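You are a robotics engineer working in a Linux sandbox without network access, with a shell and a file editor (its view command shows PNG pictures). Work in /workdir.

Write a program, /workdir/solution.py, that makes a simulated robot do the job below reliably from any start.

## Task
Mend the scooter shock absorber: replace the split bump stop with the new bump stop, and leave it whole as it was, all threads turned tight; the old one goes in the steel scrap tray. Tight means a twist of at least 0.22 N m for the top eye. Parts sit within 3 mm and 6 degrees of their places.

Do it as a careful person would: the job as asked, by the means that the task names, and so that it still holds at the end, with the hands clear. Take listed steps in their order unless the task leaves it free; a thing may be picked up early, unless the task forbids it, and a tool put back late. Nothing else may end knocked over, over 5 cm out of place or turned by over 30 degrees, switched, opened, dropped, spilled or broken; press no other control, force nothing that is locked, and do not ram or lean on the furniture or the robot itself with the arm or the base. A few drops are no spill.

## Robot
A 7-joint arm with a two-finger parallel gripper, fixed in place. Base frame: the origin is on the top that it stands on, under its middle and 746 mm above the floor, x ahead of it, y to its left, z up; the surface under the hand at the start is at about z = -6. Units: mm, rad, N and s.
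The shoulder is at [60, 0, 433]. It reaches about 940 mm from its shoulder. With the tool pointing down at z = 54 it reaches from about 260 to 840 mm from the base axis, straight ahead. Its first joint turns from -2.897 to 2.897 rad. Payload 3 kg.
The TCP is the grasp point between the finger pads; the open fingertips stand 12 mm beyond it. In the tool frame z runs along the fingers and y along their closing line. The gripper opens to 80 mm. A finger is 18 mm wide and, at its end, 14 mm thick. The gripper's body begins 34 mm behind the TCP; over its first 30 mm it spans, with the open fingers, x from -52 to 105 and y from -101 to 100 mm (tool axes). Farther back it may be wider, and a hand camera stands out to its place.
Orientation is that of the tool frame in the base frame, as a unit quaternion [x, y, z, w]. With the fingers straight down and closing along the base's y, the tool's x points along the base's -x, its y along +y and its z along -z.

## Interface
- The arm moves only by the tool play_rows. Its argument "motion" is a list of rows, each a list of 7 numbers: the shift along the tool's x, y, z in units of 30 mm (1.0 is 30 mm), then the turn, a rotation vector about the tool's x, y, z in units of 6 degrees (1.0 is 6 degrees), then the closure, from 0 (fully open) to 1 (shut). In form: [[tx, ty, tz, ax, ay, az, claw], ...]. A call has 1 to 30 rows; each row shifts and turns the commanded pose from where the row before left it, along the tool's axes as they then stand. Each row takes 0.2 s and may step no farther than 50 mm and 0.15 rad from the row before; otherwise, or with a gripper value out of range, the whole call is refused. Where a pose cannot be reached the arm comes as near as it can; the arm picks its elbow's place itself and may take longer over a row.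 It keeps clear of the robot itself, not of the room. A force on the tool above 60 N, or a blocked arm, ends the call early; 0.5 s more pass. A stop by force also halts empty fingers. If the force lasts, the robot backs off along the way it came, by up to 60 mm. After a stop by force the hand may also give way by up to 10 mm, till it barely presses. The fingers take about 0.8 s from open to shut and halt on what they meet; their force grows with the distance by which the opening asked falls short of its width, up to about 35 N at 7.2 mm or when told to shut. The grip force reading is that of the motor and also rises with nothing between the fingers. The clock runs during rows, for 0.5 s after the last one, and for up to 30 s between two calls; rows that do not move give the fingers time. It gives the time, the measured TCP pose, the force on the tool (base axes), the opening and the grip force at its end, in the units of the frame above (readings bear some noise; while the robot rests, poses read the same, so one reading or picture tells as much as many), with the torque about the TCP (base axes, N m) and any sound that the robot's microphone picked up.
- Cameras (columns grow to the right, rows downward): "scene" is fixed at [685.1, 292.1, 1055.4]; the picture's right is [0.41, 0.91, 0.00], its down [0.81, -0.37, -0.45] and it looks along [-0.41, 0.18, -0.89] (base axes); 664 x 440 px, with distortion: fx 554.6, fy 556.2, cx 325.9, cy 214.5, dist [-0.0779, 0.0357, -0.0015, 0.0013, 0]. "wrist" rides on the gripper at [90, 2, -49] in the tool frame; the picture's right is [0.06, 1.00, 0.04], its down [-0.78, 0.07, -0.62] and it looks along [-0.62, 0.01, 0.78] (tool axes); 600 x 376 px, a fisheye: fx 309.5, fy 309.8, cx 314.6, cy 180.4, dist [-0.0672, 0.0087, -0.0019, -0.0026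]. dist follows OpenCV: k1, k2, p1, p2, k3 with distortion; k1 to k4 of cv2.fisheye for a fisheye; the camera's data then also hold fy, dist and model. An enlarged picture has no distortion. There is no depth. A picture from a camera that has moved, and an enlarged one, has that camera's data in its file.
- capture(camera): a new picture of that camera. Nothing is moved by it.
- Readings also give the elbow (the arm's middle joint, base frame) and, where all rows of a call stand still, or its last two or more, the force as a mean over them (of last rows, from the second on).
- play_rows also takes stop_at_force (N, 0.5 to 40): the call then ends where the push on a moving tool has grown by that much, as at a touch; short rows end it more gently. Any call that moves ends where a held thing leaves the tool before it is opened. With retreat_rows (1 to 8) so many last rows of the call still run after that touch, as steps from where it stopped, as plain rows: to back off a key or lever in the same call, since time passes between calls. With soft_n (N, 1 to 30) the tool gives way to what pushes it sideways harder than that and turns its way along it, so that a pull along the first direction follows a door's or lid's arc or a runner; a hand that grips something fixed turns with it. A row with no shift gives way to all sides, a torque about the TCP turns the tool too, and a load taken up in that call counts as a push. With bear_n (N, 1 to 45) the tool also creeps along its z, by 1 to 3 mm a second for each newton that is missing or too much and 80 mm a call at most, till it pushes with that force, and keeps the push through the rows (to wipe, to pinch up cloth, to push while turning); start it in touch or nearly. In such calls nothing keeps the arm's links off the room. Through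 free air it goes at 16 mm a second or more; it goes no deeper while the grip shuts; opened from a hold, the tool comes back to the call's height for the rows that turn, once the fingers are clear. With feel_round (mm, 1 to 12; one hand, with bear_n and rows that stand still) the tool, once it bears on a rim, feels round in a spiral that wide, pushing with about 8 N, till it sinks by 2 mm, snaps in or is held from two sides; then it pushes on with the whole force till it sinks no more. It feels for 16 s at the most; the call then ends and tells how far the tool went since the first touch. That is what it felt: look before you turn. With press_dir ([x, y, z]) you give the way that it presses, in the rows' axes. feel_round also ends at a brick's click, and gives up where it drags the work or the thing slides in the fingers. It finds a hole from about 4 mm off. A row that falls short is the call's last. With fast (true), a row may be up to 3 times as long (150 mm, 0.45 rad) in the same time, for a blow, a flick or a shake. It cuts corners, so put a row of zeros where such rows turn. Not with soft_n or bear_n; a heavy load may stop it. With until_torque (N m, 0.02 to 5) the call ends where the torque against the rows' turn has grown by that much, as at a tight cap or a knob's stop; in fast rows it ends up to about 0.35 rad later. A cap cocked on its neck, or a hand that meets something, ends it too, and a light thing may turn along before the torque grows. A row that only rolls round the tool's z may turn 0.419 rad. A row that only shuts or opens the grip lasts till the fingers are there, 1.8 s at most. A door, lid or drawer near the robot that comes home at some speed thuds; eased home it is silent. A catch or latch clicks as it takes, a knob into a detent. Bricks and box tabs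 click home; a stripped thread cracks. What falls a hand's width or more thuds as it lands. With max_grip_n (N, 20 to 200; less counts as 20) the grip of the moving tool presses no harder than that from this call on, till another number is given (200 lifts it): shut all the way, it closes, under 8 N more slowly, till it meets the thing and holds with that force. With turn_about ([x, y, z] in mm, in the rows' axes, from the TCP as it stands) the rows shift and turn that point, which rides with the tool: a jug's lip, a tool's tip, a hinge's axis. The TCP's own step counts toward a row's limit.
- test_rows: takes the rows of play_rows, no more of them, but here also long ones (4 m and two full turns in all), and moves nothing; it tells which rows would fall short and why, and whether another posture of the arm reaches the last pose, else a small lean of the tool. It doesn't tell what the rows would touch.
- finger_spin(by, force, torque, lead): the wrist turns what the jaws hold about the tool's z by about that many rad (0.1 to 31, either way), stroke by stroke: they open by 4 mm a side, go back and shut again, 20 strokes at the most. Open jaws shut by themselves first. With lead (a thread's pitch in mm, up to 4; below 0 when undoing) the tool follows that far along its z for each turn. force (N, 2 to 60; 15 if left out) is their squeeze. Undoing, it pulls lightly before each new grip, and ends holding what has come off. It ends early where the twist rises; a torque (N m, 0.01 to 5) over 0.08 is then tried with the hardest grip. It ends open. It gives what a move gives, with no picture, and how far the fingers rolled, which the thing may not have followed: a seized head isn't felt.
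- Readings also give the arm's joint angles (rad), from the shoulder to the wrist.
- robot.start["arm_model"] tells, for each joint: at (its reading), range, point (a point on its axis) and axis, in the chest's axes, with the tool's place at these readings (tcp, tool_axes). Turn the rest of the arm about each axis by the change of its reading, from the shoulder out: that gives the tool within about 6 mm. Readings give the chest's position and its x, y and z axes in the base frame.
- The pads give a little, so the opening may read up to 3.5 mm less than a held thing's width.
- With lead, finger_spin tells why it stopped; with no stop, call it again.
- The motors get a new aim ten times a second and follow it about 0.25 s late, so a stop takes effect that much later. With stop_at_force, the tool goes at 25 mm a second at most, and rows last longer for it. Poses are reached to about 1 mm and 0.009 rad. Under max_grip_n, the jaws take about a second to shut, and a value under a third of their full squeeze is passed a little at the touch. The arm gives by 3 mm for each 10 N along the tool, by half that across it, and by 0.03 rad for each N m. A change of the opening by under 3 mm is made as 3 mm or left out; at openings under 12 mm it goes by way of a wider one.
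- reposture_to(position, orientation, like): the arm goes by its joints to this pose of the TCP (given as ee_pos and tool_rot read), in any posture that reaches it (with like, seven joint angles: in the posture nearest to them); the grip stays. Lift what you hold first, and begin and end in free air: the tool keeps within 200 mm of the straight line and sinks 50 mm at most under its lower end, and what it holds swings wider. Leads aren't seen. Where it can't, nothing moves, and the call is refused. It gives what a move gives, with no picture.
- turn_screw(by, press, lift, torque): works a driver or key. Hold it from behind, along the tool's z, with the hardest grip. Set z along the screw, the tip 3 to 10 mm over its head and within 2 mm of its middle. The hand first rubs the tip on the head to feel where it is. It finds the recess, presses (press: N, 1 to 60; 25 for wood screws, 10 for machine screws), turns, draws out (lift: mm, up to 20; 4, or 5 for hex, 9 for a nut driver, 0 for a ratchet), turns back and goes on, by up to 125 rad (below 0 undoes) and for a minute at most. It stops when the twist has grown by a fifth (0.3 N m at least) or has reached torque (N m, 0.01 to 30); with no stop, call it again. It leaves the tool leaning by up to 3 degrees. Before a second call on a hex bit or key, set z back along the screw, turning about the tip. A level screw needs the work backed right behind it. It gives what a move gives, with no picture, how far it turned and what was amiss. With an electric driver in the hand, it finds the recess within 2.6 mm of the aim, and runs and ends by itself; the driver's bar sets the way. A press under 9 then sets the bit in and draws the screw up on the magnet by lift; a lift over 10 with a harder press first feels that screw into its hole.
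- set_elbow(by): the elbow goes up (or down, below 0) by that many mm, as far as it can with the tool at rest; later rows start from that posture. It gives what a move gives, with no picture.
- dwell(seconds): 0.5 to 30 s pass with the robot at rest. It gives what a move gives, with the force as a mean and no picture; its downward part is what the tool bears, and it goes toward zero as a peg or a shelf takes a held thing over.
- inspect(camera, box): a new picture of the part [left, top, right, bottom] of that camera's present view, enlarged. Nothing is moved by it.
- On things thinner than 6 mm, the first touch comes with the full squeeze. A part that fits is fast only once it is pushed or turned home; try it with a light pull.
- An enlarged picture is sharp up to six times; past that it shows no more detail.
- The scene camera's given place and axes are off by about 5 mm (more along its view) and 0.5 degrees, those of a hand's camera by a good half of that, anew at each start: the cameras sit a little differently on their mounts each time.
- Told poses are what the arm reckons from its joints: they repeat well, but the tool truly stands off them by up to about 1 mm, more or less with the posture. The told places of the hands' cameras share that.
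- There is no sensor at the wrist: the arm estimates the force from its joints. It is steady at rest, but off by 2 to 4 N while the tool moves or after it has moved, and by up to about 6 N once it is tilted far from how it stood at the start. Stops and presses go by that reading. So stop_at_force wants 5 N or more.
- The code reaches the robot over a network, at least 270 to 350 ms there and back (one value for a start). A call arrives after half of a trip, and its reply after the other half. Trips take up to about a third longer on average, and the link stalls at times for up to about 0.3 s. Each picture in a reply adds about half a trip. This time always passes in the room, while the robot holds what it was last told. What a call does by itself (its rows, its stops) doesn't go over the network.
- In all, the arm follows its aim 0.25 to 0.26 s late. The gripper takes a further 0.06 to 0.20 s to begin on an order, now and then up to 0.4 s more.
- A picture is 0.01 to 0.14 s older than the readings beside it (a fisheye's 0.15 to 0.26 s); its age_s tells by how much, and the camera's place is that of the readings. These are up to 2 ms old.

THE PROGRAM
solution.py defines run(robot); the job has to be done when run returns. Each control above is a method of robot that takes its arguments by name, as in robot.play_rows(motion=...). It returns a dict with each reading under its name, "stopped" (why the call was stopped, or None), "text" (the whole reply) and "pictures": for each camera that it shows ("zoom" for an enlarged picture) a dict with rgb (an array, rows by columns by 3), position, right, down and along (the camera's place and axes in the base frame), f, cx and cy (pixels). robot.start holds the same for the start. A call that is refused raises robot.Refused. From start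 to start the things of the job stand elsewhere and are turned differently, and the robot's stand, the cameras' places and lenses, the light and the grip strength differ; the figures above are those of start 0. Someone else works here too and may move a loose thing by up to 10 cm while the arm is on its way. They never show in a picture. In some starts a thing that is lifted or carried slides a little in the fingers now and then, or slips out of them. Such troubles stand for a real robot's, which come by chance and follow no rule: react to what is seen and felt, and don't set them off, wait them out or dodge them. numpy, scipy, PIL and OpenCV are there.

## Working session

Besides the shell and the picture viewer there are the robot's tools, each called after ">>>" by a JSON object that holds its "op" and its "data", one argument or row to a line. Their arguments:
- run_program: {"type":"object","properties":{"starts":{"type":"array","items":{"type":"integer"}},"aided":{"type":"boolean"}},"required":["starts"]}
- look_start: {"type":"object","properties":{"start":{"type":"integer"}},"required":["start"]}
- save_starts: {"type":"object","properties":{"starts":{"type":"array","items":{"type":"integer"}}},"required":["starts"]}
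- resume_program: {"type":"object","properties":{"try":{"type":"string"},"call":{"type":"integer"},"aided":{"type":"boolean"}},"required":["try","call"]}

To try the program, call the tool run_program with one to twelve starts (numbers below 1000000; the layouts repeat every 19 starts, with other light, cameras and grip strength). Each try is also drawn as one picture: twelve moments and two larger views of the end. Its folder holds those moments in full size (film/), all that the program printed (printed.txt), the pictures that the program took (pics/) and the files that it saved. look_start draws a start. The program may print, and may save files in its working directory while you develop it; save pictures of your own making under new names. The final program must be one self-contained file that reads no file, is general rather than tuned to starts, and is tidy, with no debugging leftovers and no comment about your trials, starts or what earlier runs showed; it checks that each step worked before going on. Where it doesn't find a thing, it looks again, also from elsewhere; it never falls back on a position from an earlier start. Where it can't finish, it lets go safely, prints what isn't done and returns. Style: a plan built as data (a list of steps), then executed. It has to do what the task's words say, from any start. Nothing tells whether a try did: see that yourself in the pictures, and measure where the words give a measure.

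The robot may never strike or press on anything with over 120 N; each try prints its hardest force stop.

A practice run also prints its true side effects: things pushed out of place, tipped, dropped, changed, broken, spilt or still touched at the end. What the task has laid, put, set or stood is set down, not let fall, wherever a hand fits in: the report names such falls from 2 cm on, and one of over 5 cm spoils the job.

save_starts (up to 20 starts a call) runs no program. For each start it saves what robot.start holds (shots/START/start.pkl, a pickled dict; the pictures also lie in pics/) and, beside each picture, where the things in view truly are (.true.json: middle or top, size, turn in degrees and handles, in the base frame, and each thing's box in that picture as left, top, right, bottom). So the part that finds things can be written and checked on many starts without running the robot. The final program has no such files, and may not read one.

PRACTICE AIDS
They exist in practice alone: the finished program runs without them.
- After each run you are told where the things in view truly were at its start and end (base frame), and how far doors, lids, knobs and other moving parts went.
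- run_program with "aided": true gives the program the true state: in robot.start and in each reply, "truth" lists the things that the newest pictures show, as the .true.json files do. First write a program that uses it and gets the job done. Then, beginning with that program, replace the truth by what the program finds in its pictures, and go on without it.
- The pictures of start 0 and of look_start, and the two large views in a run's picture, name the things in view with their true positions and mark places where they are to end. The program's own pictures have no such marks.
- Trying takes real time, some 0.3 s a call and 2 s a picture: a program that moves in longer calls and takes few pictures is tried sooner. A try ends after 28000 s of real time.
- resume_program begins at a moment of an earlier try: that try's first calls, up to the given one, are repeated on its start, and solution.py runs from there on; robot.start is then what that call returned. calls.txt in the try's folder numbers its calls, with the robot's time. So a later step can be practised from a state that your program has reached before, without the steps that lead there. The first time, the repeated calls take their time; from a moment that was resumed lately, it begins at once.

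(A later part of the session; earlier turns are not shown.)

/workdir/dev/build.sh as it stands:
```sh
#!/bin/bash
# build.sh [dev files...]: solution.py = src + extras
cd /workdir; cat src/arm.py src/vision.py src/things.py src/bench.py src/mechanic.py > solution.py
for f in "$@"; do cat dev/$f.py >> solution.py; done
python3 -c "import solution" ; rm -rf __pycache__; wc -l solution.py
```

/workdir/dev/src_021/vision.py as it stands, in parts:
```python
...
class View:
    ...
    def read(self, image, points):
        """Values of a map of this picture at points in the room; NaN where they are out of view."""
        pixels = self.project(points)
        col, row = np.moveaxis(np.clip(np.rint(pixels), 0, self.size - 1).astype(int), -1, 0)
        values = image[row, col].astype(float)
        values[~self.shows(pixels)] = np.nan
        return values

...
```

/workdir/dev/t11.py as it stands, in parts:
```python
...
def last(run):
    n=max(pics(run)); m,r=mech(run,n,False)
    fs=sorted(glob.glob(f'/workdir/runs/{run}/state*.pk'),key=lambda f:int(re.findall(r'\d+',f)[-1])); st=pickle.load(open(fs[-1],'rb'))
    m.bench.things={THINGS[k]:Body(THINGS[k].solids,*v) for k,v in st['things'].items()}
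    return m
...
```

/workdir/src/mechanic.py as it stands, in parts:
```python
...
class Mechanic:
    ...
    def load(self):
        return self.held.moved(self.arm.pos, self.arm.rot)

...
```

```bash
cd /workdir && cat src/things.py src/bench.py; cat dev/show.sh; cat dev/t30.py
```

```text
@dataclass(frozen=True, eq=False)
class Thing:
    """A loose thing at its nominal size, with its foot at the origin."""

    name: str
    colour: tuple
    solids: list
    height: float
    width: float = 0.0
    waist: float = 0.0          # the height at which it is gripped
    seat: float = 0.0           # the height of its foot in the absorber
    squeeze: float = 30.0
    reversible: bool = True     # alike at both ends
    other_rests: tuple = ()     # turns that lay it on its other faces
    soft: bool = False          # squashed by the grip
    slack: float = 1.0          # how roughly its shape is known
    least_support: float = 0.55     # the share of its edges that a picture must show


ON_SIDE = turn(LEFT * np.pi / 2)
ON_FACE = turn(AHEAD * np.pi / 2)
STOP_CORE = Solid(11.2, 0.0, 18.0, bore=5.45, sunk=1.1, flanks=False)

EYE = Thing("top eye", YELLOW,
            [Solid(12.4, 0.0, 14.7, sides=6), Solid(14.95, -9.1, 9.1).moved(UP * 31.7, ON_FACE),
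             Solid(8.3, -10.0, 10.0, flanks=False).moved(UP * 31.7, ON_FACE)],
            47.0, width=20.0, waist=31.7, seat=157.0, squeeze=40.0, reversible=False,
            other_rests=(turn(AHEAD * 1.62), turn(LEFT * 1.5)))
PLATE = Thing("top plate", GREY, [Solid(24.0, 0.1, 8.6), Solid(5.5, 0.0, 11.2, flanks=False)],
              11.5, width=48.0, waist=4.5, seat=145.5, reversible=False,
              other_rests=(ON_SIDE, turn(LEFT * np.pi)), least_support=0.72)
SPRING = Thing("coil spring", RED, [Solid(21.9, 0.1, 76.0, bore=16.85)],
               76.0, width=44.0, waist=62.0, seat=69.5, other_rests=(ON_SIDE,))
SLEEVE = Thing("dust sleeve", GREY, [Solid(16.0, 0.6, 67.4), Solid(13.9, 0.1, 67.9, flanks=False)],
               68.0, width=32.0, waist=56.0, seat=69.5, squeeze=20.0, other_rests=(ON_SIDE,), least_support=0.65)
RING = Thing("steel stop ring", GREY, [Solid(12.2, 0.5, 9.5), Solid(6.7, 0.0, 10.0, flanks=False)],
             10.0, width=24.0, waist=5.0, seat=123.0, other_rests=(ON_SIDE,), least_support=0.72)
OLD_STOP = Thing("split bump stop", BROWN, [STOP_CORE, Solid(12.2, 1.4, 16.6)],
                 18.0, width=24.0, waist=13.0, seat=105.0, squeeze=20.0, other_rests=(ON_SIDE,), soft=True)
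NEW_STOP = Thing("new bump stop", YELLOW,
                 [STOP_CORE, Solid(12.2, 1.4, 5.0), Solid(12.2, 7.6, 10.4), Solid(12.2, 13.0, 16.6)],
                 18.0, width=24.0, waist=13.0, seat=105.0, squeeze=20.0, other_rests=(ON_SIDE,), soft=True)
TRAY = Thing("scrap tray", GREY, [block(112.0, 86.0, 0.0, 23.0, flare=1.1, flanks=False)], 23.0,
             slack=2.5, least_support=0.62)
STACK = (OLD_STOP, RING, SLEEVE, SPRING, PLATE, EYE)
UNDER = {RING: NEW_STOP, SLEEVE: RING, SPRING: SLEEVE, PLATE: SPRING, EYE: PLATE}

ROD_TIP = 172.8
PITCH = 1.3
TIGHTENING_TORQUE = 0.45    # N m: the 0.22 asked for, plus what the arm's own friction may add to the reading
BASE_SOLIDS = [block(79.9, 70.1, 1.9, 4.5, flanks=False), block(124.1, 23.9, 1.6, 1.9, flanks=False)]
STRUT_SOLIDS = [block(125.0, 24.0, -9.0, 5.5), block(80.0, 70.0, -9.0, 6.0), block(36.0, 44.0, 0.0, 45.0),
                Solid(26.0, 45.0, 60.0), Solid(22.5, 60.0, 69.5), Solid(11.8, 69.5, 105.0)]
ROD_SOLIDS = [Solid(5.2, 105.0, ROD_TIP, sides=12)]
TRAY_WALLS = [wall for side in (-1, 1) for wall in (block(128.0, 10.0, 0.0, 24.0, at=LEFT * 45.0 * side),
                                                    block(10.0, 100.0, 0.0, 24.0, at=AHEAD * 59.0 * side))]
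LEAFLET_SLOPE = 0.95
LEAFLET_SOLIDS = [block(480.0, 360.0, -120.0, 0.0, at=LEFT * 180.0)]
STAND = Body([block(420.0, 400.0, -20.0, 105.0)], [-50.0, 0.0, 0.0])


@cache
def finger_solids(opening):
    return [solid for side in (-LEFT, LEFT) for solid in (
        block(18.0, 14.0, -8.0, FINGERTIP, at=side * (opening / 2 + 7.0)),
        block(22.0, 26.0, -PALM, -8.0, at=side * (opening / 2 + 15.0)))]


def hand_solids(lens):
    """The gripper's body, its camera and the wrist, in the tool's axes."""
    return [block(34.0, 202.0, -70.0, -PALM), block(52.0, 202.0, -105.0, -70.0),
            block(28.0, 34.0, -82.0, -44.0, at=-AHEAD * 38.0),
            block(40.0, 32.0, -20.0, 20.0, at=lens + [7.0, 0.0, -10.0]),
            block(80.0, 24.0, -88.0, -68.0, at=AHEAD * 55.0),
            Solid(52.0, -170.0, -105.0, sides=8), Solid(125.0, -290.0, -170.0, sides=8)]


CELL = 4.0
YAWS = np.arange(24) * np.pi / 12


def level_grid(middle, reach):
    steps = np.arange(-reach, reach + 1.0, CELL)
    return middle + steps[:, None, None] * AHEAD + steps[:, None] * LEFT


def spot_absorber(views):
    """Where the views show a blue base under a red spring under a golden eye, or None."""
    cells = level_grid(np.zeros(3), 900.0).reshape(-1, 3)
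    ring = heading(YAWS[::2])
    marks = ((BLUE, ring * 30.0), (RED, np.vstack([ring * 17.0 + UP * z for z in (60.0, 85.0, 110.0)])),
             (YELLOW, np.vstack([ring * 7.0 + UP * z for z in (170.0, 185.0)])))
    cells = cells[np.any([view.read(view.coloured(YELLOW), cells + UP * 180.0) == 1 for view in views], axis=0)]
    score = np.zeros(len(cells))
    for view in views:
        shares = [np.mean(view.read(view.coloured(colour), cells[:, None] + points) == 1, axis=1)
                  for colour, points in marks]
        score += np.cbrt(np.prod(shares, axis=0))
    return cells[score > 0.9 * score.max()].mean(axis=0) if np.any(score > 0.35) else None


def measure_absorber(pictures, base):
    """Fits the whole absorber to pictures from all round it; returns its base, its eye and the camera's mount."""
    views = as_given = [View(picture) for picture in pictures]
    eye = triangulate(views, [Body(EYE.solids, base.place(UP * EYE.seat * size), turn(UP * yaw), base.scale * size)
                              for yaw in YAWS / 2 for size in (0.92, 0.96, 1.0, 1.04, 1.08)], 16.0)
    whole = Body(BASE_SOLIDS, at_height(eye.pos, base.pos[2]), base.rot, (eye.pos[2] - base.pos[2]) / EYE.seat)
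    eye, mount = Body(EYE.solids, eye.pos, eye.rot, whole.scale), np.zeros(6)
    spread = [5.0, 5.0, 15.0, 0.001, 0.001, 0.05, 0.06, 2.0, 2.0, 3.0, 0.004, 0.004, 0.004]
    for slack in (4.0, 3.0, 2.0, 1.5, 1.0, 1.0):
        on_top = eye.moved(-whole.pos).moved(rot=whole.rot.T)
        solids = (BASE_SOLIDS + [PLATE.solids[0].moved(UP * PLATE.seat)]
                  + [solid.moved(UP * on_top.pos[2] / whole.scale, on_top.rot) for solid in EYE.solids])
        column = [Body([Solid(25.0, 45.0, 60.0), Solid(22.0, 60.0, PLATE.seat)], whole.pos, whole.rot, whole.scale)]
        whole, mount = snap(as_given, Body(solids, whole.pos, whole.rot, whole.scale), spread, slack,
                            screens=column, mount=mount)
        views = [View(picture, mount) for picture in pictures]
        eye, _ = snap(views, Body(EYE.solids, whole.place(UP * EYE.seat), eye.rot, whole.scale),
                      [0.0, 0.0, 1.0, 0.0, 0.0, 0.1], slack)
    if np.mean([support(view, whole, column) for view in views]) < 0.65:
        raise Failed("the absorber could not be measured")
    return Body(BASE_SOLIDS, whole.pos, whole.rot, whole.scale), eye, mount


class Bench:
    """What is known of the table and of the things on it."""

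    def __init__(self, base, eye, views):
        self.base, self.level, self.scale = base, base.pos[2], base.scale
        self.tip = base.place(UP * ROD_TIP)
        self.strut = Body(STRUT_SOLIDS, base.pos, base.rot, base.scale)
        self.rod = Body(ROD_SOLIDS, base.pos, base.rot, base.scale)
        self.things = {part: self.seated(part) for part in STACK} | {EYE: eye}
        self.cells = level_grid(base.pos, 560.0)
        self.free = np.any([view.read(view.bare, self.cells) == 1 for view in views], axis=0)
        self.table = ndimage.binary_fill_holes(ndimage.binary_closing(self.free, iterations=15))
        self.leaflet = self.find_leaflet(views)

    def find_leaflet(self, views):
        """The sloping board that faces the absorber: paper with bare table before it and at its ends."""
        paper = np.any([view.read(view.coloured(GREY) & (view.lab[..., 0] > np.median(view.lab[view.bare, 0])),
                                  self.cells) == 1 for view in views], axis=0) & ~self.free
        found = []
        for yaw in np.radians(np.arange(0.0, 360.0, 2.0)):
            along, back, _ = np.moveaxis(level_grid(np.zeros(3), 300.0) @ turn(UP * yaw), -1, 0)
            along, behind = np.abs(along), (back > 0) & (back < 60)
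            zones = ((paper, behind & (along < 205)), (self.free, behind & (along > 225) & (along < 270)),
                     (self.free, (back <= 0) & (back > -30) & (along < 205)))
            face, ends, front = (cv2.filter2D(np.float32(mask), -1, zone / zone.sum(), borderType=cv2.BORDER_CONSTANT)
                                 for mask, zone in zones)
            absorber = (self.base.pos - self.cells) @ turn(UP * yaw)
            faces_it = (np.abs(absorber[..., 0]) < 180.0) & (np.abs(absorber[..., 1] + 170.0) < 110.0)
            score = face * front * np.abs(ends) ** 0.08 * faces_it
            found.append((score.max(), yaw, score.argmax()))
        score, yaw, cell = max(found)
        if score < 0.4:
            raise Failed("the leaflet was not seen")
        return Body(LEAFLET_SOLIDS, self.cells.reshape(-1, 3)[cell], turn(UP * yaw) @ turn(AHEAD * LEAFLET_SLOPE))

    def seated(self, part):
        return Body(part.solids, self.base.place(UP * part.seat), self.base.rot, self.scale)

    def on_rod(self, body):
        return apart(body.middle, self.tip) < 15.0 and body.bottom > self.level + 50.0

    def over_seat(self, part):
        return self.things[part].pos[2] - self.seated(part).pos[2]

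    def has_sunk(self, part):
        """Whether a part sits so low on the rod that the one under it must be missing."""
        return self.on_rod(self.things[part]) and self.over_seat(part) < -8.0

    def is_seated(self, part, within=3.0):
        body = self.things[part]
        return self.on_rod(body) and body.axis[2] > 0.996 and self.over_seat(part) < within and not self.has_sunk(part)

    def on_thread(self, part):
        return part is EYE and self.is_seated(EYE, within=11.0)

    def in_tray(self, part):
        spot = at_height(self.things[part].middle, self.level + 10.0)
        return TRAY in self.things and self.things[TRAY].depth(spot) > 0.0

    def summit(self):
        return max([self.tip[2]] + [body.top for body in self.things.values()])

    def obstacles(self, but=None, absorber=True):
        bodies = [Body(TRAY_WALLS, body.pos, body.rot, body.scale) if thing is TRAY else body
                  for thing, body in self.things.items() if thing is not but and (absorber or not self.on_rod(body))]
        return bodies + [self.leaflet, STAND] + [self.strut, self.rod] * absorber

    def rests(self, thing, point):
        """The ways in which a thing can lie at a point of the table, or on something flat there."""
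        flats = [self.base] + [body for other, body in self.things.items() if other is PLATE and 0 < thing.width < 30]
        ground = max([self.level] + [body.top for body in flats if body.depth(at_height(point, self.level + 3.0)) > 0])
        bodies = []
        for rest in (np.eye(3), *thing.other_rests):
            standing = abs(rest[2, 2]) > 0.9
            count = 1 if standing and thing not in (EYE, TRAY) else 24 if standing or thing.reversible else 48
            for yaw in np.arange(count) * np.pi / 24:
                body = Body(thing.solids, point, turn(UP * yaw) @ rest, 1.0 if thing is TRAY else self.scale)
                sunk = body.pos[2] if rest[2, 2] > 0.9 else body.bottom
                bodies.append(body.moved(at_height(point - body.middle, ground - sunk)))
        return bodies

    def strangers(self, view, thing, hand):
        """Where a wide view shows something unknown that could be the thing, the likeliest first."""
        known = view.covered(self.obstacles(but=thing) + [hand])
        shown = view.coloured(thing.colour) & ~view.bare & ~ndimage.binary_dilation(known, iterations=2)
        size = 110.0 if thing is TRAY else np.sqrt(thing.width * max(thing.width, thing.height))
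        patches = view.read(shown, self.cells + UP * min(size, thing.height) / 2) == 1
        patches = ndimage.binary_fill_holes(patches & self.table)
        share = ndimage.gaussian_filter(np.float32(patches), 0.4 * size / CELL)
        peaks = (share == ndimage.maximum_filter(share, 9)) & (share > 0.25)
        return self.cells[peaks][np.argsort(-share[peaks])]

    def parking_spots(self, shoulder, spare):
        """Free spots with room for the hand and some to spare, those near the absorber and in the open first."""
        good = ndimage.distance_transform_edt(self.free) * CELL > 55.0
        good &= ndimage.distance_transform_edt(self.table) * CELL > 75.0
        good &= (apart(self.cells, self.tip) > 145.0 + spare) & (np.abs(apart(self.cells, shoulder) - 530.0) < 190.0)
        spots = self.cells[good]
        for thing, body in self.things.items():
            spots = spots[apart(spots, body.middle) > {TRAY: 125.0, NEW_STOP: 125.0}.get(thing, 92.0) + spare]
        costs = apart(spots, self.tip) + sum(3.0 * np.maximum(wall.depth(spots) + 140.0, 0.0)
                                             for wall in (self.leaflet, STAND))
        spots = spots[np.argsort(costs)]
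        while len(spots):
            yield spots[0]
            spots = spots[apart(spots, spots[0]) > 40.0]
#!/bin/bash
# show.sh RUN PATTERN LINES [nth]: log from nth match on, compact
f=/workdir/runs/$1/log.txt; n=$(grep -n -- "$2" $f | sed -n "${4:-1}p" | cut -d: -f1)
tail -n +$n $f | grep -v " pic \|every row" | sed 's/; the commanded.*//; s/ t=[0-9]*//; s/ g=[0-9]* */ /; s/stop_at_force/saf/; s/stopped in row/@/; s/^   //; s/ Tz=/ T/' | cut -c1-${W:-150} | head -$3
"""contact sheet per run: ring on new stop, sleeve on, finished top, end scene"""
import sys,glob,json,cv2,numpy as np
rows=[]
for d in sorted(glob.glob(f'/workdir/runs/{sys.argv[1]}_*')):
    Z=[(f,json.load(open(f[:-3]+'json'))) for f in sorted(glob.glob(d+'/pics/*_zoom.png'),key=lambda f:int(f.split('/')[-1].split('_')[0]))]
    last=np.array(Z[-1][1]['position']); f0=Z[-1][1]['f']
    near=[(f,j) for f,j in Z if np.linalg.norm((np.array(j['position'])-last)[:2])<10]
    i=[m for m,(f,j) in enumerate(near) if j['f']>1.5*f0][-1]
    k=([m for m in range(i+1,len(near)) if 1.07*f0<near[m][1]['f']<1.4*f0 and near[m][1]['cy']>Z[-1][1]['cy']+110] or [i])[-1]
    ims=[cv2.resize(cv2.imread(f),(170,170),interpolation=cv2.INTER_AREA) for f in (near[i][0],near[k][0],Z[-1][0])]
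    e=cv2.imread(sorted(glob.glob(d+'/film/*'))[-1]); ims.append(cv2.resize(e,(256,170),interpolation=cv2.INTER_AREA))
    r=np.hstack(ims); cv2.putText(r,d.split('start')[1],(3,18),0,0.6,(0,255,0),2); rows.append(r)
if len(rows)%2: rows.append(rows[0]*0)
cv2.imwrite(f'/workdir/dev/end_{sys.argv[1]}.png',np.vstack([np.hstack(rows[i:i+2]) for i in range(0,len(rows),2)]))
```

```bash
cd /workdir && dev/build.sh logger hooks && awk 'length>120' src/*.py | head
```

```text
1551 solution.py
```

>>> {"op": "run_program", "data": {
  "starts": [238,389,34,294,7078,281,33,370,332,218,11082],
  "aided": true
}}

```text
start 238: the program ran to its end; ended at 1037 s after 536 calls; force stops 0; side effects: none; picture: runs/034_start238/film.png
truly, at the start (base frame, mm): spring seat middle [146.0, 421.0, 57.0], turned 51.0 degrees; new bump stop middle [99.0, 514.0, 3.0], turned -153.0 degrees; dust sleeve middle [146.0, 421.0, 95.0], turned 51.0 degrees; coil spring middle [146.0, 421.0, 99.0], turned 51.0 degrees; top plate middle [146.0, 421.0, 141.0], turned 51.0 degrees; top eye middle [146.0, 421.0, 169.0], turned 51.0 degrees; scrap top [228.0, 568.0, -2.0], turned -173.0 degrees
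truly, at the end (base frame, mm): spring seat middle [146.0, 421.0, 57.0], turned 53.0 degrees; coil spring middle [147.0, 422.0, 99.0], turned 53.0 degrees; top plate middle [146.0, 422.0, 141.0], turned 44.0 degrees; top eye middle [146.0, 421.0, 169.0], turned 52.0 degrees; split bump stop middle [232.0, 574.0, 7.0], turned 36.0 degrees; scrap top [228.0, 568.0, -2.0], turned -173.0 degrees; steel scrap tray middle [228.0, 568.0, 6.0], turned -173.0 degrees; leaflet middle [-89.0, 622.0, 130.0], turned 39.0 degrees
The shock absorber is mended.

start 389: the program ran to its end; ended at 1696 s after 839 calls; force stops 0; side effects: none; picture: runs/034_start389/film.png
truly, at the start (base frame, mm): spring seat middle [105.0, 429.0, 61.0], turned 50.0 degrees; new bump stop middle [100.0, 572.0, 4.0], turned -43.0 degrees; dust sleeve middle [105.0, 429.0, 100.0], turned 50.0 degrees; coil spring middle [105.0, 429.0, 104.0], turned 50.0 degrees; top plate middle [105.0, 429.0, 148.0], turned 50.0 degrees; top eye middle [105.0, 429.0, 177.0], turned 50.0 degrees; scrap top [328.0, 579.0, -1.0], turned -154.0 degrees
truly, at the end (base frame, mm): spring seat middle [105.0, 429.0, 61.0], turned 50.0 degrees; dust sleeve middle [105.0, 428.0, 100.0], turned 47.0 degrees; coil spring middle [104.0, 428.0, 104.0], turned 53.0 degrees; top plate middle [104.0, 429.0, 148.0], turned 46.0 degrees; top eye middle [105.0, 429.0, 177.0], turned 51.0 degrees; split bump stop middle [334.0, 587.0, 8.0], turned 17.0 degrees; scrap top [328.0, 580.0, -1.0], turned -154.0 degrees; leaflet middle [-61.0, 594.0, 139.0], turned 49.0 degrees; steel scrap tray middle [328.0, 580.0, 7.0], turned -154.0 degrees
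The shock absorber is mended.

start 34: the program ran to its end; ended at 807 s after 427 calls; force stops 0; side effects: none; picture: runs/034_start34/film.png
truly, at the start (base frame, mm): spring seat middle [156.0, 461.0, 65.0], turned 46.0 degrees; new bump stop middle [161.0, 577.0, 6.0], turned -152.0 degrees; dust sleeve middle [156.0, 461.0, 106.0], turned 46.0 degrees; coil spring middle [156.0, 461.0, 110.0], turned 46.0 degrees; top plate middle [156.0, 461.0, 156.0], turned 46.0 degrees; top eye middle [156.0, 461.0, 186.0], turned 46.0 degrees; scrap top [384.0, 424.0, 0.0], turned -178.0 degrees
truly, at the end (base frame, mm): spring seat middle [156.0, 461.0, 65.0], turned 46.0 degrees; dust sleeve middle [156.0, 461.0, 106.0], turned 41.0 degrees; coil spring middle [156.0, 461.0, 110.0], turned 50.0 degrees; top plate middle [156.0, 461.0, 156.0], turned 43.0 degrees; top eye middle [156.0, 461.0, 186.0], turned 47.0 degrees; split bump stop middle [391.0, 430.0, 10.0], turned -9.0 degrees; scrap top [384.0, 425.0, 0.0], turned -178.0 degrees; leaflet middle [10.0, 685.0, 125.0], turned 67.0 degrees
The shock absorber is mended.

start 294: the program ran to its end; ended at 1161 s after 602 calls; force stops 0; side effects: none; picture: runs/034_start294/film.png
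truly, at the start (base frame, mm): spring seat middle [105.0, 429.0, 61.0], turned 50.0 degrees; new bump stop middle [100.0, 572.0, 4.0], turned -43.0 degrees; dust sleeve middle [105.0, 429.0, 100.0], turned 50.0 degrees; coil spring middle [105.0, 429.0, 104.0], turned 50.0 degrees; top plate middle [105.0, 429.0, 148.0], turned 50.0 degrees; top eye middle [105.0, 429.0, 177.0], turned 50.0 degrees; scrap top [328.0, 579.0, -1.0], turned -154.0 degrees; leaflet middle [-61.0, 594.0, 139.0], turned 49.0 degrees
truly, at the end (base frame, mm): spring seat middle [104.0, 429.0, 61.0], turned 50.0 degrees; coil spring middle [106.0, 429.0, 104.0], turned 56.0 degrees; top plate middle [105.0, 429.0, 148.0], turned 43.0 degrees; top eye middle [105.0, 429.0, 177.0], turned 51.0 degrees; split bump stop middle [333.0, 587.0, 8.0], turned 13.0 degrees; scrap top [328.0, 580.0, -1.0], turned -154.0 degrees; leaflet middle [-61.0, 594.0, 139.0], turned 49.0 degrees
The shock absorber is mended.

start 7078: the program ran to its end; ended at 1177 s after 601 calls; force stops 0; side effects: none; picture: runs/034_start7078/film.png
truly, at the start (base frame, mm): spring seat middle [146.0, 421.0, 57.0], turned 51.0 degrees; new bump stop middle [99.0, 514.0, 3.0], turned -153.0 degrees; dust sleeve middle [146.0, 421.0, 95.0], turned 51.0 degrees; coil spring middle [146.0, 421.0, 99.0], turned 51.0 degrees; top plate middle [146.0, 421.0, 141.0], turned 51.0 degrees; top eye middle [146.0, 421.0, 169.0], turned 51.0 degrees; scrap top [228.0, 568.0, -2.0], turned -173.0 degrees
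truly, at the end (base frame, mm): spring seat middle [146.0, 421.0, 57.0], turned 51.0 degrees; coil spring middle [147.0, 421.0, 99.0], turned 48.0 degrees; top plate middle [146.0, 421.0, 141.0], turned 5.0 degrees; top eye middle [146.0, 421.0, 169.0], turned 50.0 degrees; split bump stop middle [233.0, 576.0, 7.0], turned 24.0 degrees; scrap top [228.0, 568.0, -2.0], turned -173.0 degrees; steel scrap tray middle [228.0, 568.0, 6.0], turned -173.0 degrees; leaflet middle [-89.0, 622.0, 130.0], turned 39.0 degrees
take off the dust sleeve: the part slipped out of the fingers
fit the top plate: the part slipped out of the fingers
The shock absorber is mended.

start 281: the program ran to its end; ended at 853 s after 446 calls; force stops 0; side effects: none; picture: runs/034_start281/film.png
truly, at the start (base frame, mm): spring seat middle [156.0, 461.0, 65.0], turned 46.0 degrees; new bump stop middle [161.0, 577.0, 6.0], turned -152.0 degrees; dust sleeve middle [156.0, 461.0, 106.0], turned 46.0 degrees; coil spring middle [156.0, 461.0, 110.0], turned 46.0 degrees; top plate middle [156.0, 461.0, 156.0], turned 46.0 degrees; top eye middle [156.0, 461.0, 186.0], turned 46.0 degrees; scrap top [384.0, 424.0, 0.0], turned -178.0 degrees
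truly, at the end (base frame, mm): spring seat middle [156.0, 461.0, 65.0], turned 46.0 degrees; coil spring middle [156.0, 461.0, 110.0], turned 50.0 degrees; top plate middle [156.0, 461.0, 156.0], turned 43.0 degrees; top eye middle [156.0, 461.0, 186.0], turned 47.0 degrees; split bump stop middle [389.0, 430.0, 10.0], turned -19.0 degrees; scrap top [384.0, 425.0, 0.0], turned -178.0 degrees; leaflet middle [10.0, 685.0, 125.0], turned 67.0 degrees
The shock absorber is mended.

start 33: the program ran to its end; ended at 1048 s after 568 calls; force stops 0; side effects: none; picture: runs/034_start33/film.png
truly, at the start (base frame, mm): spring seat middle [240.0, 497.0, 61.0], turned 49.0 degrees; new bump stop middle [482.0, 552.0, 1.0], turned -89.0 degrees; dust sleeve middle [240.0, 497.0, 103.0], turned 49.0 degrees; coil spring middle [240.0, 497.0, 107.0], turned 49.0 degrees; top plate middle [240.0, 497.0, 154.0], turned 49.0 degrees; top eye middle [240.0, 497.0, 185.0], turned 49.0 degrees; scrap top [366.0, 648.0, -5.0], turned -180.0 degrees; fork oil bottle cap middle [-368.0, 355.0, 154.0], turned 8.0 degrees; fork oil bottle middle [-368.0, 355.0, 76.0], turned 8.0 degrees
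truly, at the end (base frame, mm): spring seat middle [240.0, 498.0, 61.0], turned 50.0 degrees; coil spring middle [240.0, 499.0, 107.0], turned 50.0 degrees; top plate middle [240.0, 497.0, 154.0], turned 57.0 degrees; top eye middle [240.0, 497.0, 185.0], turned 50.0 degrees; split bump stop middle [368.0, 657.0, 5.0], turned 40.0 degrees; scrap top [367.0, 649.0, -5.0], turned -180.0 degrees; leaflet middle [130.0, 704.0, 123.0], turned 47.0 degrees; steel scrap tray middle [367.0, 649.0, 3.0], turned -180.0 degrees
The shock absorber is mended.

start 370: the program ran to its end; ended at 1102 s after 585 calls; force stops 0; side effects: none; picture: runs/034_start370/film.png
truly, at the start (base frame, mm): spring seat middle [105.0, 429.0, 61.0], turned 50.0 degrees; new bump stop middle [100.0, 572.0, 4.0], turned -43.0 degrees; dust sleeve middle [105.0, 429.0, 100.0], turned 50.0 degrees; coil spring middle [105.0, 429.0, 104.0], turned 50.0 degrees; top plate middle [105.0, 429.0, 148.0], turned 50.0 degrees; top eye middle [105.0, 429.0, 177.0], turned 50.0 degrees; scrap top [328.0, 579.0, -1.0], turned -154.0 degrees; leaflet middle [-61.0, 594.0, 139.0], turned 49.0 degrees
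truly, at the end (base frame, mm): spring seat middle [105.0, 429.0, 61.0], turned 50.0 degrees; coil spring middle [105.0, 429.0, 104.0], turned 50.0 degrees; top plate middle [105.0, 430.0, 148.0], turned 42.0 degrees; top eye middle [105.0, 429.0, 177.0], turned 51.0 degrees; split bump stop middle [332.0, 586.0, 8.0], turned 29.0 degrees; scrap top [328.0, 579.0, -1.0], turned -154.0 degrees; leaflet middle [-61.0, 594.0, 139.0], turned 49.0 degrees
The shock absorber is mended.

start 332: the program ran to its end; ended at 1121 s after 579 calls; force stops 0; side effects: none; picture: runs/034_start332/film.png
truly, at the start (base frame, mm): spring seat middle [105.0, 429.0, 61.0], turned 50.0 degrees; new bump stop middle [100.0, 572.0, 4.0], turned -43.0 degrees; dust sleeve middle [105.0, 429.0, 100.0], turned 50.0 degrees; coil spring middle [105.0, 429.0, 104.0], turned 50.0 degrees; top plate middle [105.0, 429.0, 148.0], turned 50.0 degrees; top eye middle [105.0, 429.0, 177.0], turned 50.0 degrees; scrap top [328.0, 579.0, -1.0], turned -154.0 degrees
truly, at the end (base frame, mm): spring seat middle [105.0, 429.0, 61.0], turned 50.0 degrees; dust sleeve middle [105.0, 429.0, 100.0], turned 41.0 degrees; coil spring middle [105.0, 429.0, 104.0], turned -4.0 degrees; top plate middle [105.0, 428.0, 148.0], turned 46.0 degrees; top eye middle [105.0, 429.0, 177.0], turned 51.0 degrees; split bump stop middle [330.0, 587.0, 8.0], turned 54.0 degrees; scrap top [328.0, 579.0, -1.0], turned -154.0 degrees; leaflet middle [-61.0, 594.0, 139.0], turned 49.0 degrees; steel scrap tray middle [328.0, 579.0, 7.0], turned -154.0 degrees
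unscrew the top eye: the part slipped out of the fingers
The shock absorber is mended.

start 218: the program ran to its end; ended at 1188 s after 599 calls; force stops 0; side effects: none; picture: runs/034_start218/film.png
truly, at the start (base frame, mm): spring seat middle [105.0, 429.0, 61.0], turned 50.0 degrees; new bump stop middle [100.0, 572.0, 4.0], turned -43.0 degrees; dust sleeve middle [105.0, 429.0, 100.0], turned 50.0 degrees; coil spring middle [105.0, 429.0, 104.0], turned 50.0 degrees; top plate middle [105.0, 429.0, 148.0], turned 50.0 degrees; top eye middle [105.0, 429.0, 177.0], turned 50.0 degrees; scrap top [328.0, 579.0, -1.0], turned -154.0 degrees
truly, at the end (base frame, mm): spring seat middle [105.0, 429.0, 61.0], turned 50.0 degrees; coil spring middle [105.0, 430.0, 104.0], turned 58.0 degrees; top plate middle [104.0, 429.0, 148.0], turned 41.0 degrees; top eye middle [105.0, 429.0, 177.0], turned -130.0 degrees; split bump stop middle [336.0, 585.0, 8.0], turned -6.0 degrees; scrap top [328.0, 580.0, -1.0], turned -154.0 degrees; leaflet middle [-61.0, 594.0, 139.0], turned 49.0 degrees
unscrew the top eye: the part slipped out of the fingers
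The shock absorber is mended.

start 11082: the program ran to its end; ended at 1147 s after 577 calls; force stops 0; side effects: none; picture: runs/034_start11082/film.png
truly, at the start (base frame, mm): spring seat middle [303.0, 276.0, 55.0], turned 39.0 degrees; new bump stop middle [434.0, 443.0, -1.0], turned -39.0 degrees; coil spring middle [303.0, 276.0, 97.0], turned 39.0 degrees; top plate middle [303.0, 276.0, 140.0], turned 39.0 degrees; top eye middle [303.0, 276.0, 169.0], turned 39.0 degrees; scrap top [532.0, 336.0, -6.0], turned 9.0 degrees
truly, at the end (base frame, mm): spring seat middle [303.0, 277.0, 55.0], turned 40.0 degrees; coil spring middle [303.0, 279.0, 97.0], turned 40.0 degrees; top plate middle [303.0, 276.0, 140.0], turned 46.0 degrees; top eye middle [303.0, 276.0, 169.0], turned 41.0 degrees; split bump stop middle [539.0, 346.0, 3.0], turned 27.0 degrees; scrap top [533.0, 336.0, -6.0], turned 9.0 degrees; steel scrap tray middle [533.0, 336.0, 2.0], turned 9.0 degrees
unscrew the top eye: the part slipped out of the fingers
screw the top eye on tight: the part slipped out of the fingers
The shock absorber is mended.
```

```bash
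cd /workdir; cat dev/logger.py dev/hooks.py; ls runs/034_start11082 | head -20; ls runs/034_start11082 | wc -l
```

```text
import pickle as _pickle


class Logged:
    """dev only: wraps the robot, logs calls and keeps pictures with the poses."""
    SKIP = ('time', 'ee_pos', 'tool_rot', 'contact_force', 'ft_torque', 'width', 'grip_force', 'joint angles',
            'elbow', 'chest', 'joints allow', 'taken', 'mean force', 'stops so far')

    def __init__(self, robot):
        self._r = robot; self.start = robot.start; self.Refused = robot.Refused
        self.n = 0; self.last = robot.start; self.log = open('log.txt', 'w')
        self.truth = {t['name']: t for t in robot.start.get('truth', [])}

    def note(self, *a):
        print('   #', *a, file=self.log, flush=True)

    def __getattr__(self, name):
        def call(**kw):
            r = getattr(self._r, name)(**kw)
            self.n += 1
            extra = ' | '.join(l for l in r['text'].split('\n') if not l.startswith(self.SKIP))
            extra = extra.replace("the force on the tool changed by as much as was asked; the commanded pose now lies on the row's line, as far along as the tool got", 'touch')
            ks = ' '.join(f'{k}={v}' if k != 'motion' else f'[{len(v)}]' for k, v in kw.items())
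            if 'ee_pos' in r:
                self.last = r
                R = Rotation.from_quat(r['tool_rot']).as_matrix()
                print(f"{self.n} {'' if name == 'play_rows' else name}{ks} t={r['time']:.0f} p={r['ee_pos']} y={np.degrees(hand_yaw(R)):.1f} tl={np.degrees(np.arccos(min(1,-R[2,2]))):.1f} F={r['contact_force']} Tz={r['ft_torque'][2]} w={r['width']} g={r['grip_force']:.0f} {extra}".replace(', ', ','), file=self.log, flush=True)
            elif name not in ('capture', 'inspect'):
                print(self.n, name, ks, extra, file=self.log, flush=True)
            if r.get('pictures'):
                self.fresh = {t['name']: t for t in r.get('truth', [])}; self.truth.update(self.fresh)
                for cam, pic in r['pictures'].items():
                    pic = dict(pic, rgb=cv2.imencode('.png', pic['rgb'])[1])
                    print(self.n, 'pic', kw.get('camera'), cam, file=self.log, flush=True)
                    _pickle.dump(dict(pic=pic, camera=kw.get('camera'), kind=cam, truth=r.get('truth'), pos=self.last['ee_pos'], quat=self.last['tool_rot'], width=self.last['width'], q=self.last['joint angles']), open(f'c{self.n:03d}.pkl', 'wb'))
            return r
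        return call


# ---- dev hooks
import traceback as _tb
_TN = {'scrap tray': 'steel scrap tray'}
_L = [None]; _stat = {}
def _f(a, n=1): return str(np.round(np.asarray(a, float), n).tolist()).replace(', ', ',')
_recognise = recognise
def recognise(view, thing, guesses, radius, spread, screens, *a):
    b = _recognise(view, thing, guesses, radius, spread, screens, *a); slack = thing.slack; colour = thing.colour
    _stat['sup'] = None if b is None else (round(support(view, b, screens, 0.5 * slack), 2), round(float(tint(view, b, colour, screens)), 2))
    return b
def _tell(tag, thing, b):
    t = _L[0].fresh.get(_TN.get(thing.name, thing.name))
    ts = 'unseen' if t is None else f"true {_f(t['centre'],0)} yaw {t['yaw']:.0f} tilt {t['tilt']}".replace('.0', '')
    if b is None: _L[0].note(tag, thing.name, 'NONE', ts); return
    c = b.place(UP * thing.height / 2)
    _L[0].note(tag, thing.name, 'err', _f(c - t['centre']) if t else _f(c), f"yaw {np.degrees(bearing(b.rot[:, 0])):.1f} tilt {np.degrees(np.arccos(np.clip(b.axis[2], -1, 1))):.1f}", _stat.get('sup'), ts)
    _pickle.dump(dict(n=_L[0].n, tag=tag, thing=thing.name, pos=b.pos, rot=b.rot, scale=b.scale), open('fits.pk', 'ab'))
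def _wrap(name, after=None, before=None):
    fn = getattr(Mechanic, name)
    def call(self, *a, **k):
        if before: before(self, *a, **k)
        try: r = fn(self, *a, **k)
        except Failed as e:
            if not getattr(e, 'told', 0): _L[0].note('FAILED in', name, e); e.told = 1
            raise
        if after: after(self, r, *a, **k)
        return r
    setattr(Mechanic, name, call)
def _asked(m, tag, thing, extra):
    _pickle.dump(dict(n=_L[0].n + 1, tag=tag, thing=thing.name, extra=extra), open('asks.pk', 'ab'))
_wrap('find_on_table', lambda m, r, th, p: _tell('TABLE', th, r), lambda m, th, p: _asked(m, 'TABLE', th, p))
_wrap('find_on_rod', lambda m, r, th, u: _tell('ROD' + ('' if r is None else _f(r.pos - m.bench.seated(th).pos)), th, r), lambda m, th, u: _asked(m, 'ROD', th, u))
def _h0(m): _stat['held'] = m.held; _asked(m, 'HAND', m.part, (m.held.pos, m.held.rot))
_wrap('find_in_hand', lambda m, r: _tell('HAND' + _f(m.held.pos - _stat['held'].pos) + _f(np.degrees(lean_for(m.held.axis) - lean_for(_stat['held'].axis))), m.part, m.held.moved(m.arm.pos, m.arm.rot)), _h0)
_wrap('choose', lambda m, r, o, ob: _L[0].note('CHOSE', _f(r.pos), 'twist', _f(m.arm.twist(r.pos, hand_yaw(r.rot)), 2), 'lean', _f(lean_for(r.rot[2]), 2), 'open', round(r.opening), 'room', round(min(m.hand(*r[1:4]).gap(b) for b in ob)), '' if r.square else 'ASKEW'))
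for _n in ('take', 'lift', 'park', 'put_on_rod', 'unscrew', 'screw_home', 'take_stock', 'recover', 'let_go'):
    _wrap(_n, None, lambda m, *a, _n=_n, **k: _L[0].note('>', _n, *[getattr(x, 'name', x) for x in a]))
_wrap('screw_home', lambda m, r: _L[0].note('BORNE', m.arm.torque, 'yaw', round(np.degrees(hand_yaw(m.arm.rot)), 1)))
def _plain(b): return (b.pos, b.rot, b.scale)
def _step(title, fn):
    def call(m, *a):
        _L[0].note('STEP', title, 'call', _L[0].n, 'free_run', m.free_run)
        if m.bench:
            B = m.bench
            _pickle.dump(dict(title=title, mount=m.mount, base=_plain(B.base), leaflet=_plain(B.leaflet), free=np.packbits(B.free), table=np.packbits(B.table), things={t.name: _plain(b) for t, b in B.things.items()}, free_run=m.free_run, aim=(m.arm.aim_pos, m.arm.aim_rot, m.arm.opening)), open(f'state{_L[0].n:03d}.pk', 'wb'))
        try: fn(m, *a)
        except Failed as e:
            _L[0].note('STEPFAIL', title, e); raise
        if fn.__name__ == 'survey':
            T = _L[0].truth; B = m.bench
            _L[0].note('SURVEY tip', _f(B.tip), 'level', _f(B.level), 'scale', _f(B.scale, 4), 'yaw', _f(np.degrees(bearing(B.base.rot[:, 0]))), 'tilt', _f(B.base.axis[:2], 4), 'mount', _f(m.mount, 3))
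            if 'top plate' in T:
                tb = T['new bump stop']['foot_top_z'][0]; p = T['top plate']
                _L[0].note('SURVEY err xy', _f((B.tip - p['centre'])[:2]), 'level', _f(B.level - tb), 'plate', _f(B.seated(PLATE).place(UP * 5.75)[2] - np.mean(p['foot_top_z'])), 'yaw', p['yaw'], 'leaflet', _f(B.leaflet.own(np.array(T['leaflet']['centre'])), 0), round(np.degrees(bearing(B.leaflet.rot[:, 0]))) - T['leaflet']['yaw'])
    return call
PLAN = [(t, _step(t, f), *p) for t, f, *p in PLAN]
_run = run
def run(robot):
    _L[0] = Logged(robot)
    _pickle.dump({k: v for k, v in robot.start.items()}, open('start.pk', 'wb'))
    try: _run(_L[0])
    except Exception:
        _L[0].note('CRASH', _tb.format_exc()); print(_tb.format_exc()[-700:])
asks.pk
c002.pkl
c004.pkl
c006.pkl
c008.pkl
c010.pkl
c012.pkl
c014.pkl
c016.pkl
c018.pkl
c023.pkl
c024.pkl
c025.pkl
c027.pkl
c028.pkl
c029.pkl
c031.pkl
c092.pkl
c094.pkl
c095.pkl
105
```

```bash
cd /workdir && cat > dev/t40.py <<'E'
"""true offsets of the stack at the end (aided runs)"""
import sys,glob,pickle,numpy as np
for pre in sys.argv[1:]:
  for d in sorted(glob.glob(f'/workdir/runs/{pre}_*')):
    fs=sorted(glob.glob(d+'/c*.pkl'),key=lambda f:int(f.split('/')[-1][1:-4]))
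    if len(fs)<40: continue
    first={};last={}
    for f in fs[:12]:
        for t in pickle.load(open(f,'rb'))['truth'] or []: first.setdefault(t['name'],t)
    for f in fs[-30:]:
        for t in pickle.load(open(f,'rb'))['truth'] or []: last[t['name']]=t
    out=[]
    for n in ('spring seat','dust sleeve','coil spring','top plate','top eye'):
        if n in last and 'top eye' in last:
            o=np.array(last[n]['centre'])-last['top eye']['centre']
            dz=last[n]['centre'][2]-first[n]['centre'][2] if n in first else np.nan
            out.append(f"{n.split()[1]} {o[0]:.1f},{o[1]:.1f},{dz:.1f} t{last[n]['tilt']}")
    print(d.split('/')[-1],' | '.join(out))
E
python3 dev/t40.py 034; python3 -c "
import pickle,glob
f=sorted(glob.glob('runs/034_start11082/c*.pkl'))[-4]
for t in pickle.load(open(f,'rb'))['truth']: print(t)
"
```

```text
034_start11082 seat 0.0,1.0,0.0 t0 | sleeve 1.0,1.0,nan t0 | spring 0.0,3.0,0.0 t0 | plate 0.0,0.0,0.0 t0 | eye 0.0,0.0,0.0 t0
034_start218 seat 0.0,0.0,0.0 t0 | sleeve 0.0,0.0,nan t0 | spring 0.0,1.0,0.0 t0 | plate -1.0,0.0,0.0 t0 | eye 0.0,0.0,0.0 t0
034_start238 seat 0.0,0.0,0.0 t0 | sleeve 0.0,0.0,nan t0 | spring 1.0,1.0,0.0 t0 | plate 0.0,1.0,0.0 t0 | eye 0.0,0.0,0.0 t0
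034_start281 seat 0.0,0.0,0.0 t0 | sleeve 0.0,0.0,nan t0 | spring 0.0,0.0,0.0 t0 | plate 0.0,0.0,0.0 t0 | eye 0.0,0.0,0.0 t0
034_start294 seat -1.0,0.0,0.0 t0 | sleeve 0.0,-1.0,nan t0 | spring 1.0,0.0,0.0 t0 | plate 0.0,0.0,0.0 t0 | eye 0.0,0.0,0.0 t0
034_start33 seat 0.0,1.0,0.0 t0 | sleeve 0.0,1.0,nan t0 | spring 0.0,2.0,0.0 t0 | plate 0.0,0.0,0.0 t0 | eye 0.0,0.0,0.0 t0
034_start332 seat 0.0,0.0,0.0 t0 | sleeve 0.0,0.0,0.0 t0 | spring 0.0,0.0,0.0 t0 | plate 0.0,-1.0,0.0 t0 | eye 0.0,0.0,0.0 t0
034_start34 seat 0.0,0.0,0.0 t0 | sleeve 0.0,0.0,0.0 t0 | spring 0.0,0.0,0.0 t0 | plate 0.0,0.0,0.0 t0 | eye 0.0,0.0,0.0 t0
034_start370 seat 0.0,0.0,0.0 t0 | sleeve 0.0,0.0,nan t0 | spring 0.0,0.0,0.0 t0 | plate 0.0,1.0,0.0 t0 | eye 0.0,0.0,0.0 t0
034_start389 seat 0.0,0.0,0.0 t0 | sleeve 0.0,-1.0,0.0 t0 | spring -1.0,-1.0,0.0 t0 | plate -1.0,0.0,0.0 t0 | eye 0.0,0.0,0.0 t0
034_start7078 seat 0.0,0.0,0.0 t0 | sleeve 1.0,0.0,nan t0 | spring 1.0,0.0,0.0 t0 | plate 0.0,0.0,0.0 t0 | eye 0.0,0.0,0.0 t0
{'name': 'spring seat', 'centre': [303.0, 277.0, 55.0], 'size': [45.0, 42.0, 10.0], 'yaw': 40.0, 'tilt': 0, 'foot_top_z': [50.0, 59.0]}
{'name': 'new bump stop', 'centre': [302.0, 276.0, 103.0], 'size': [24.0, 23.0, 18.0], 'yaw': -40.0, 'tilt': 0, 'foot_top_z': [94.0, 112.0]}
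{'name': 'coil spring', 'centre': [303.0, 279.0, 97.0], 'size': [44.0, 44.0, 75.0], 'yaw': 40.0, 'tilt': 0, 'foot_top_z': [59.0, 135.0]}
{'name': 'top plate', 'centre': [303.0, 276.0, 140.0], 'size': [48.0, 45.0, 11.0], 'yaw': 46.0, 'tilt': 0, 'foot_top_z': [135.0, 146.0]}
{'name': 'top eye', 'centre': [303.0, 276.0, 169.0], 'size': [30.0, 24.0, 46.0], 'yaw': 41.0, 'tilt': 0, 'foot_top_z': [146.0, 192.0]}
{'name': 'split bump stop', 'centre': [539.0, 346.0, 3.0], 'size': [24.0, 23.0, 18.0], 'yaw': 27.0, 'tilt': 0, 'foot_top_z': [-6.0, 12.0]}
{'name': 'scrap', 'top': [533.0, 336.0, -6.0], 'size': [122.0, 88.0], 'yaw': 9.0}
{'name': 'leaflet', 'centre': [56.0, 401.0, 131.0], 'size': [445.0, 204.0, 281.0], 'yaw': 39.0, 'tilt': 0, 'foot_top_z': [-10.0, 271.0]}
{'name': 'steel scrap tray', 'centre': [533.0, 336.0, 2.0], 'size': [128.0, 93.0, 23.0], 'yaw': 9.0, 'tilt': 0, 'foot_top_z': [-10.0, 14.0]}
```

```bash
cd /workdir && ls runs | sed 's/_.*//' | sort | uniq -c | tr '\n' ' '; echo; python3 dev/t40.py 019 020 021 | cut -c1-130
cat > dev/t41.py <<'E'
"""time series of true stack positions"""
import sys,glob,pickle,numpy as np,re
d='/workdir/runs/'+sys.argv[1]
steps={int(m[2]):m[1] for m in re.finditer(r'STEP (.*) call (\d+)',open(d+'/log.txt').read())}
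fs=sorted(glob.glob(d+'/c*.pkl'),key=lambda f:int(f.split('/')[-1][1:-4]))
last={}
for f in fs:
    n=int(f.split('/')[-1][1:-4]); out=[]
    for k in [k for k in steps if k<n]: print('  --',steps.pop(k))
    for t in pickle.load(open(f,'rb'))['truth'] or []:
        if t['name'] in ('spring seat','dust sleeve','coil spring','top plate','top eye','damper body','steel stop ring','new bump stop') or 'coll' in t['name']:
            v=(t['centre'],t['tilt'])
            if last.get(t['name'])!=v and t['centre'][2]>45: out.append(f"{t['name']} {t['centre']} t{t['tilt']}".replace('.0',''))
            last[t['name']]=v
    if out: print(n,'; '.join(out))
E
python3 dev/t41.py 034_start11082
```

```text
      1 002       1 003       1 004       1 005       1 006       1 008       1 009       1 010       8 011       8 012      12 013      12 014      12 015      12 016      12 017      10 018      12 019       5 020      12 021      12 022      12 023       2 024       1 025       1 028       7 029       2 030       2 031       2 032       3 033      11 034 
019_start39 seat 0.0,0.0,0.0 t0 | sleeve 0.0,-1.0,nan t0 | spring 0.0,0.0,0.0 t0 | plate 0.0,-1.0,0.0 t0 | eye 0.0,0.0,-1.0 t0
019_start40 seat 1.0,1.0,0.0 t0 | sleeve 0.0,1.0,nan t0 | spring 0.0,1.0,0.0 t0 | plate 0.0,0.0,0.0 t0 | eye 0.0,0.0,-1.0 t0
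019_start41 seat 0.0,0.0,0.0 t0 | sleeve 1.0,0.0,0.0 t180 | spring 2.0,0.0,0.0 t0 | plate 1.0,0.0,0.0 t0 | eye 0.0,0.0,0.0 t0
019_start42 seat -124.0,76.0,0.0 t0 | sleeve 67.0,-108.0,-72.0 t0 | spring 94.0,-16.0,-72.0 t0 | plate -24.0,-92.0,-150.0 t0 | eye
019_start43 seat 0.0,0.0,0.0 t0 | sleeve 0.0,0.0,nan t0 | spring 1.0,0.0,0.0 t0 | plate -1.0,0.0,0.0 t0 | eye 0.0,0.0,0.0 t0
019_start44 seat 0.0,0.0,0.0 t0 | sleeve 0.0,0.0,nan t0 | spring 0.0,1.0,0.0 t0 | plate -1.0,0.0,0.0 t0 | eye 0.0,0.0,0.0 t0
019_start45 seat 0.0,1.0,0.0 t0 | sleeve 0.0,0.0,0.0 t0 | spring 0.0,1.0,0.0 t0 | plate 1.0,0.0,-1.0 t0 | eye 0.0,0.0,-1.0 t0
019_start46 seat 0.0,0.0,0.0 t0 | sleeve 0.0,-1.0,nan t0 | spring -1.0,0.0,0.0 t0 | plate 0.0,-1.0,0.0 t0 | eye 0.0,0.0,0.0 t0
019_start47 seat 0.0,0.0,0.0 t0 | sleeve 0.0,0.0,nan t0 | spring 1.0,0.0,0.0 t0 | plate 0.0,0.0,0.0 t0 | eye 0.0,0.0,0.0 t0
019_start48 seat 0.0,1.0,0.0 t0 | sleeve 0.0,1.0,0.0 t0 | spring 0.0,1.0,0.0 t0 | plate 0.0,0.0,0.0 t0 | eye 0.0,0.0,0.0 t0
019_start49 seat 1.0,1.0,0.0 t0 | sleeve 0.0,1.0,nan t0 | spring -1.0,1.0,0.0 t0 | plate 0.0,1.0,0.0 t0 | eye 0.0,0.0,0.0 t0
019_start50 seat 0.0,0.0,0.0 t0 | sleeve 1.0,0.0,nan t0 | spring 1.0,-1.0,0.0 t0 | plate 1.0,0.0,0.0 t0 | eye 0.0,0.0,0.0 t0
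021_start42 seat 0.0,0.0,0.0 t0 | sleeve 0.0,0.0,0.0 t0 | spring 0.0,0.0,0.0 t0 | plate 0.0,0.0,0.0 t0 | eye 0.0,0.0,0.0 t0
021_start45 seat 0.0,1.0,0.0 t0 | sleeve 1.0,0.0,0.0 t0 | spring 0.0,1.0,0.0 t0 | plate 1.0,1.0,-1.0 t0 | eye 0.0,0.0,-1.0 t0
021_start47 seat 0.0,0.0,0.0 t0 | sleeve 0.0,0.0,nan t0 | spring 0.0,-1.0,0.0 t0 | plate 0.0,1.0,0.0 t0 | eye 0.0,0.0,0.0 t0
021_start51 seat 0.0,0.0,0.0 t0 | sleeve -1.0,0.0,nan t0 | spring 0.0,0.0,0.0 t0 | plate -1.0,-1.0,-1.0 t0 | eye 0.0,0.0,-1.0 t0
021_start52 seat 0.0,1.0,0.0 t0 | sleeve 0.0,0.0,nan t0 | spring 0.0,1.0,0.0 t0 | plate 0.0,1.0,0.0 t0 | eye 0.0,0.0,0.0 t0
021_start53 seat 0.0,0.0,0.0 t0 | sleeve 0.0,0.0,nan t0 | spring 0.0,0.0,0.0 t0 | plate 0.0,0.0,0.0 t0 | eye 0.0,0.0,0.0 t0
021_start54 seat 0.0,0.0,0.0 t0 | sleeve -1.0,0.0,0.0 t0 | spring -1.0,1.0,0.0 t0 | plate -1.0,0.0,0.0 t0 | eye 0.0,0.0,-2.0 t0
021_start55 seat 0.0,0.0,-1.0 t0 | sleeve 0.0,-1.0,nan t0 | spring 0.0,-1.0,0.0 t0 | plate 0.0,0.0,-1.0 t0 | eye 0.0,0.0,-1.0 t0
021_start56 seat 0.0,0.0,0.0 t0 | sleeve 0.0,0.0,nan t0 | spring 0.0,1.0,0.0 t0 | plate 0.0,-1.0,-1.0 t0 | eye 0.0,0.0,0.0 t0
021_start57 seat 0.0,0.0,0.0 t0 | sleeve 0.0,0.0,0.0 t0 | spring 0.0,1.0,0.0 t0 | plate 0.0,0.0,0.0 t0 | eye 0.0,0.0,0.0 t0
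021_start58 seat 0.0,-1.0,0.0 t0 | sleeve 0.0,1.0,nan t0 | spring 0.0,-2.0,0.0 t0 | plate 0.0,-1.0,0.0 t0 | eye 0.0,0.0,-1.0 t0
021_start59 seat 0.0,0.0,0.0 t0 | sleeve 0.0,0.0,nan t0 | spring 1.0,0.0,0.0 t0 | plate 1.0,0.0,0.0 t0 | eye 0.0,0.0,-1.0 t0
  -- survey the absorber and the table
2 spring seat [303, 276, 55] t0; coil spring [303, 276, 97] t0; top plate [303, 276, 140] t0; top eye [303, 276, 169] t0
  -- find the scrap tray and the new bump stop
  -- unscrew the top eye
  -- unscrew the top eye
  -- take off the top plate
  -- take off the coil spring
125 steel stop ring [303, 276, 117] t0; dust sleeve [303, 276, 93] t0
137 coil spring [439, 225, 59] t0
  -- take off the dust sleeve
157 dust sleeve [471, 137, 53] t0
  -- take off the stop ring
  -- put the split bump stop in the scrap tray
  -- fit the new bump stop
219 new bump stop [303, 278, 192] t0
228 new bump stop [303, 276, 103] t0
  -- fit the stop ring
246 steel stop ring [303, 277, 187] t0
255 steel stop ring [303, 277, 117] t0
  -- fit the dust sleeve
273 dust sleeve [303, 277, 217] t1
283 new bump stop [304, 276, 103] t0; dust sleeve [304, 276, 93] t0
  -- fit the coil spring
300 coil spring [304, 277, 222] t0
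310 spring seat [303, 277, 55] t0; dust sleeve [304, 277, 93] t0; coil spring [303, 277, 97] t0
  -- fit the top plate
327 top plate [304, 278, 190] t0
339 top plate [303, 277, 140] t0
  -- screw the top eye on tight
  -- screw the top eye on tight
390 top eye [303, 277, 206] t1
402 top eye [303, 276, 173] t0
511 new bump stop [302, 276, 103] t0; coil spring [303, 279, 97] t0; top plate [303, 276, 140] t0
573 top eye [303, 276, 169] t0
  -- take the hand clear and look the work over
```

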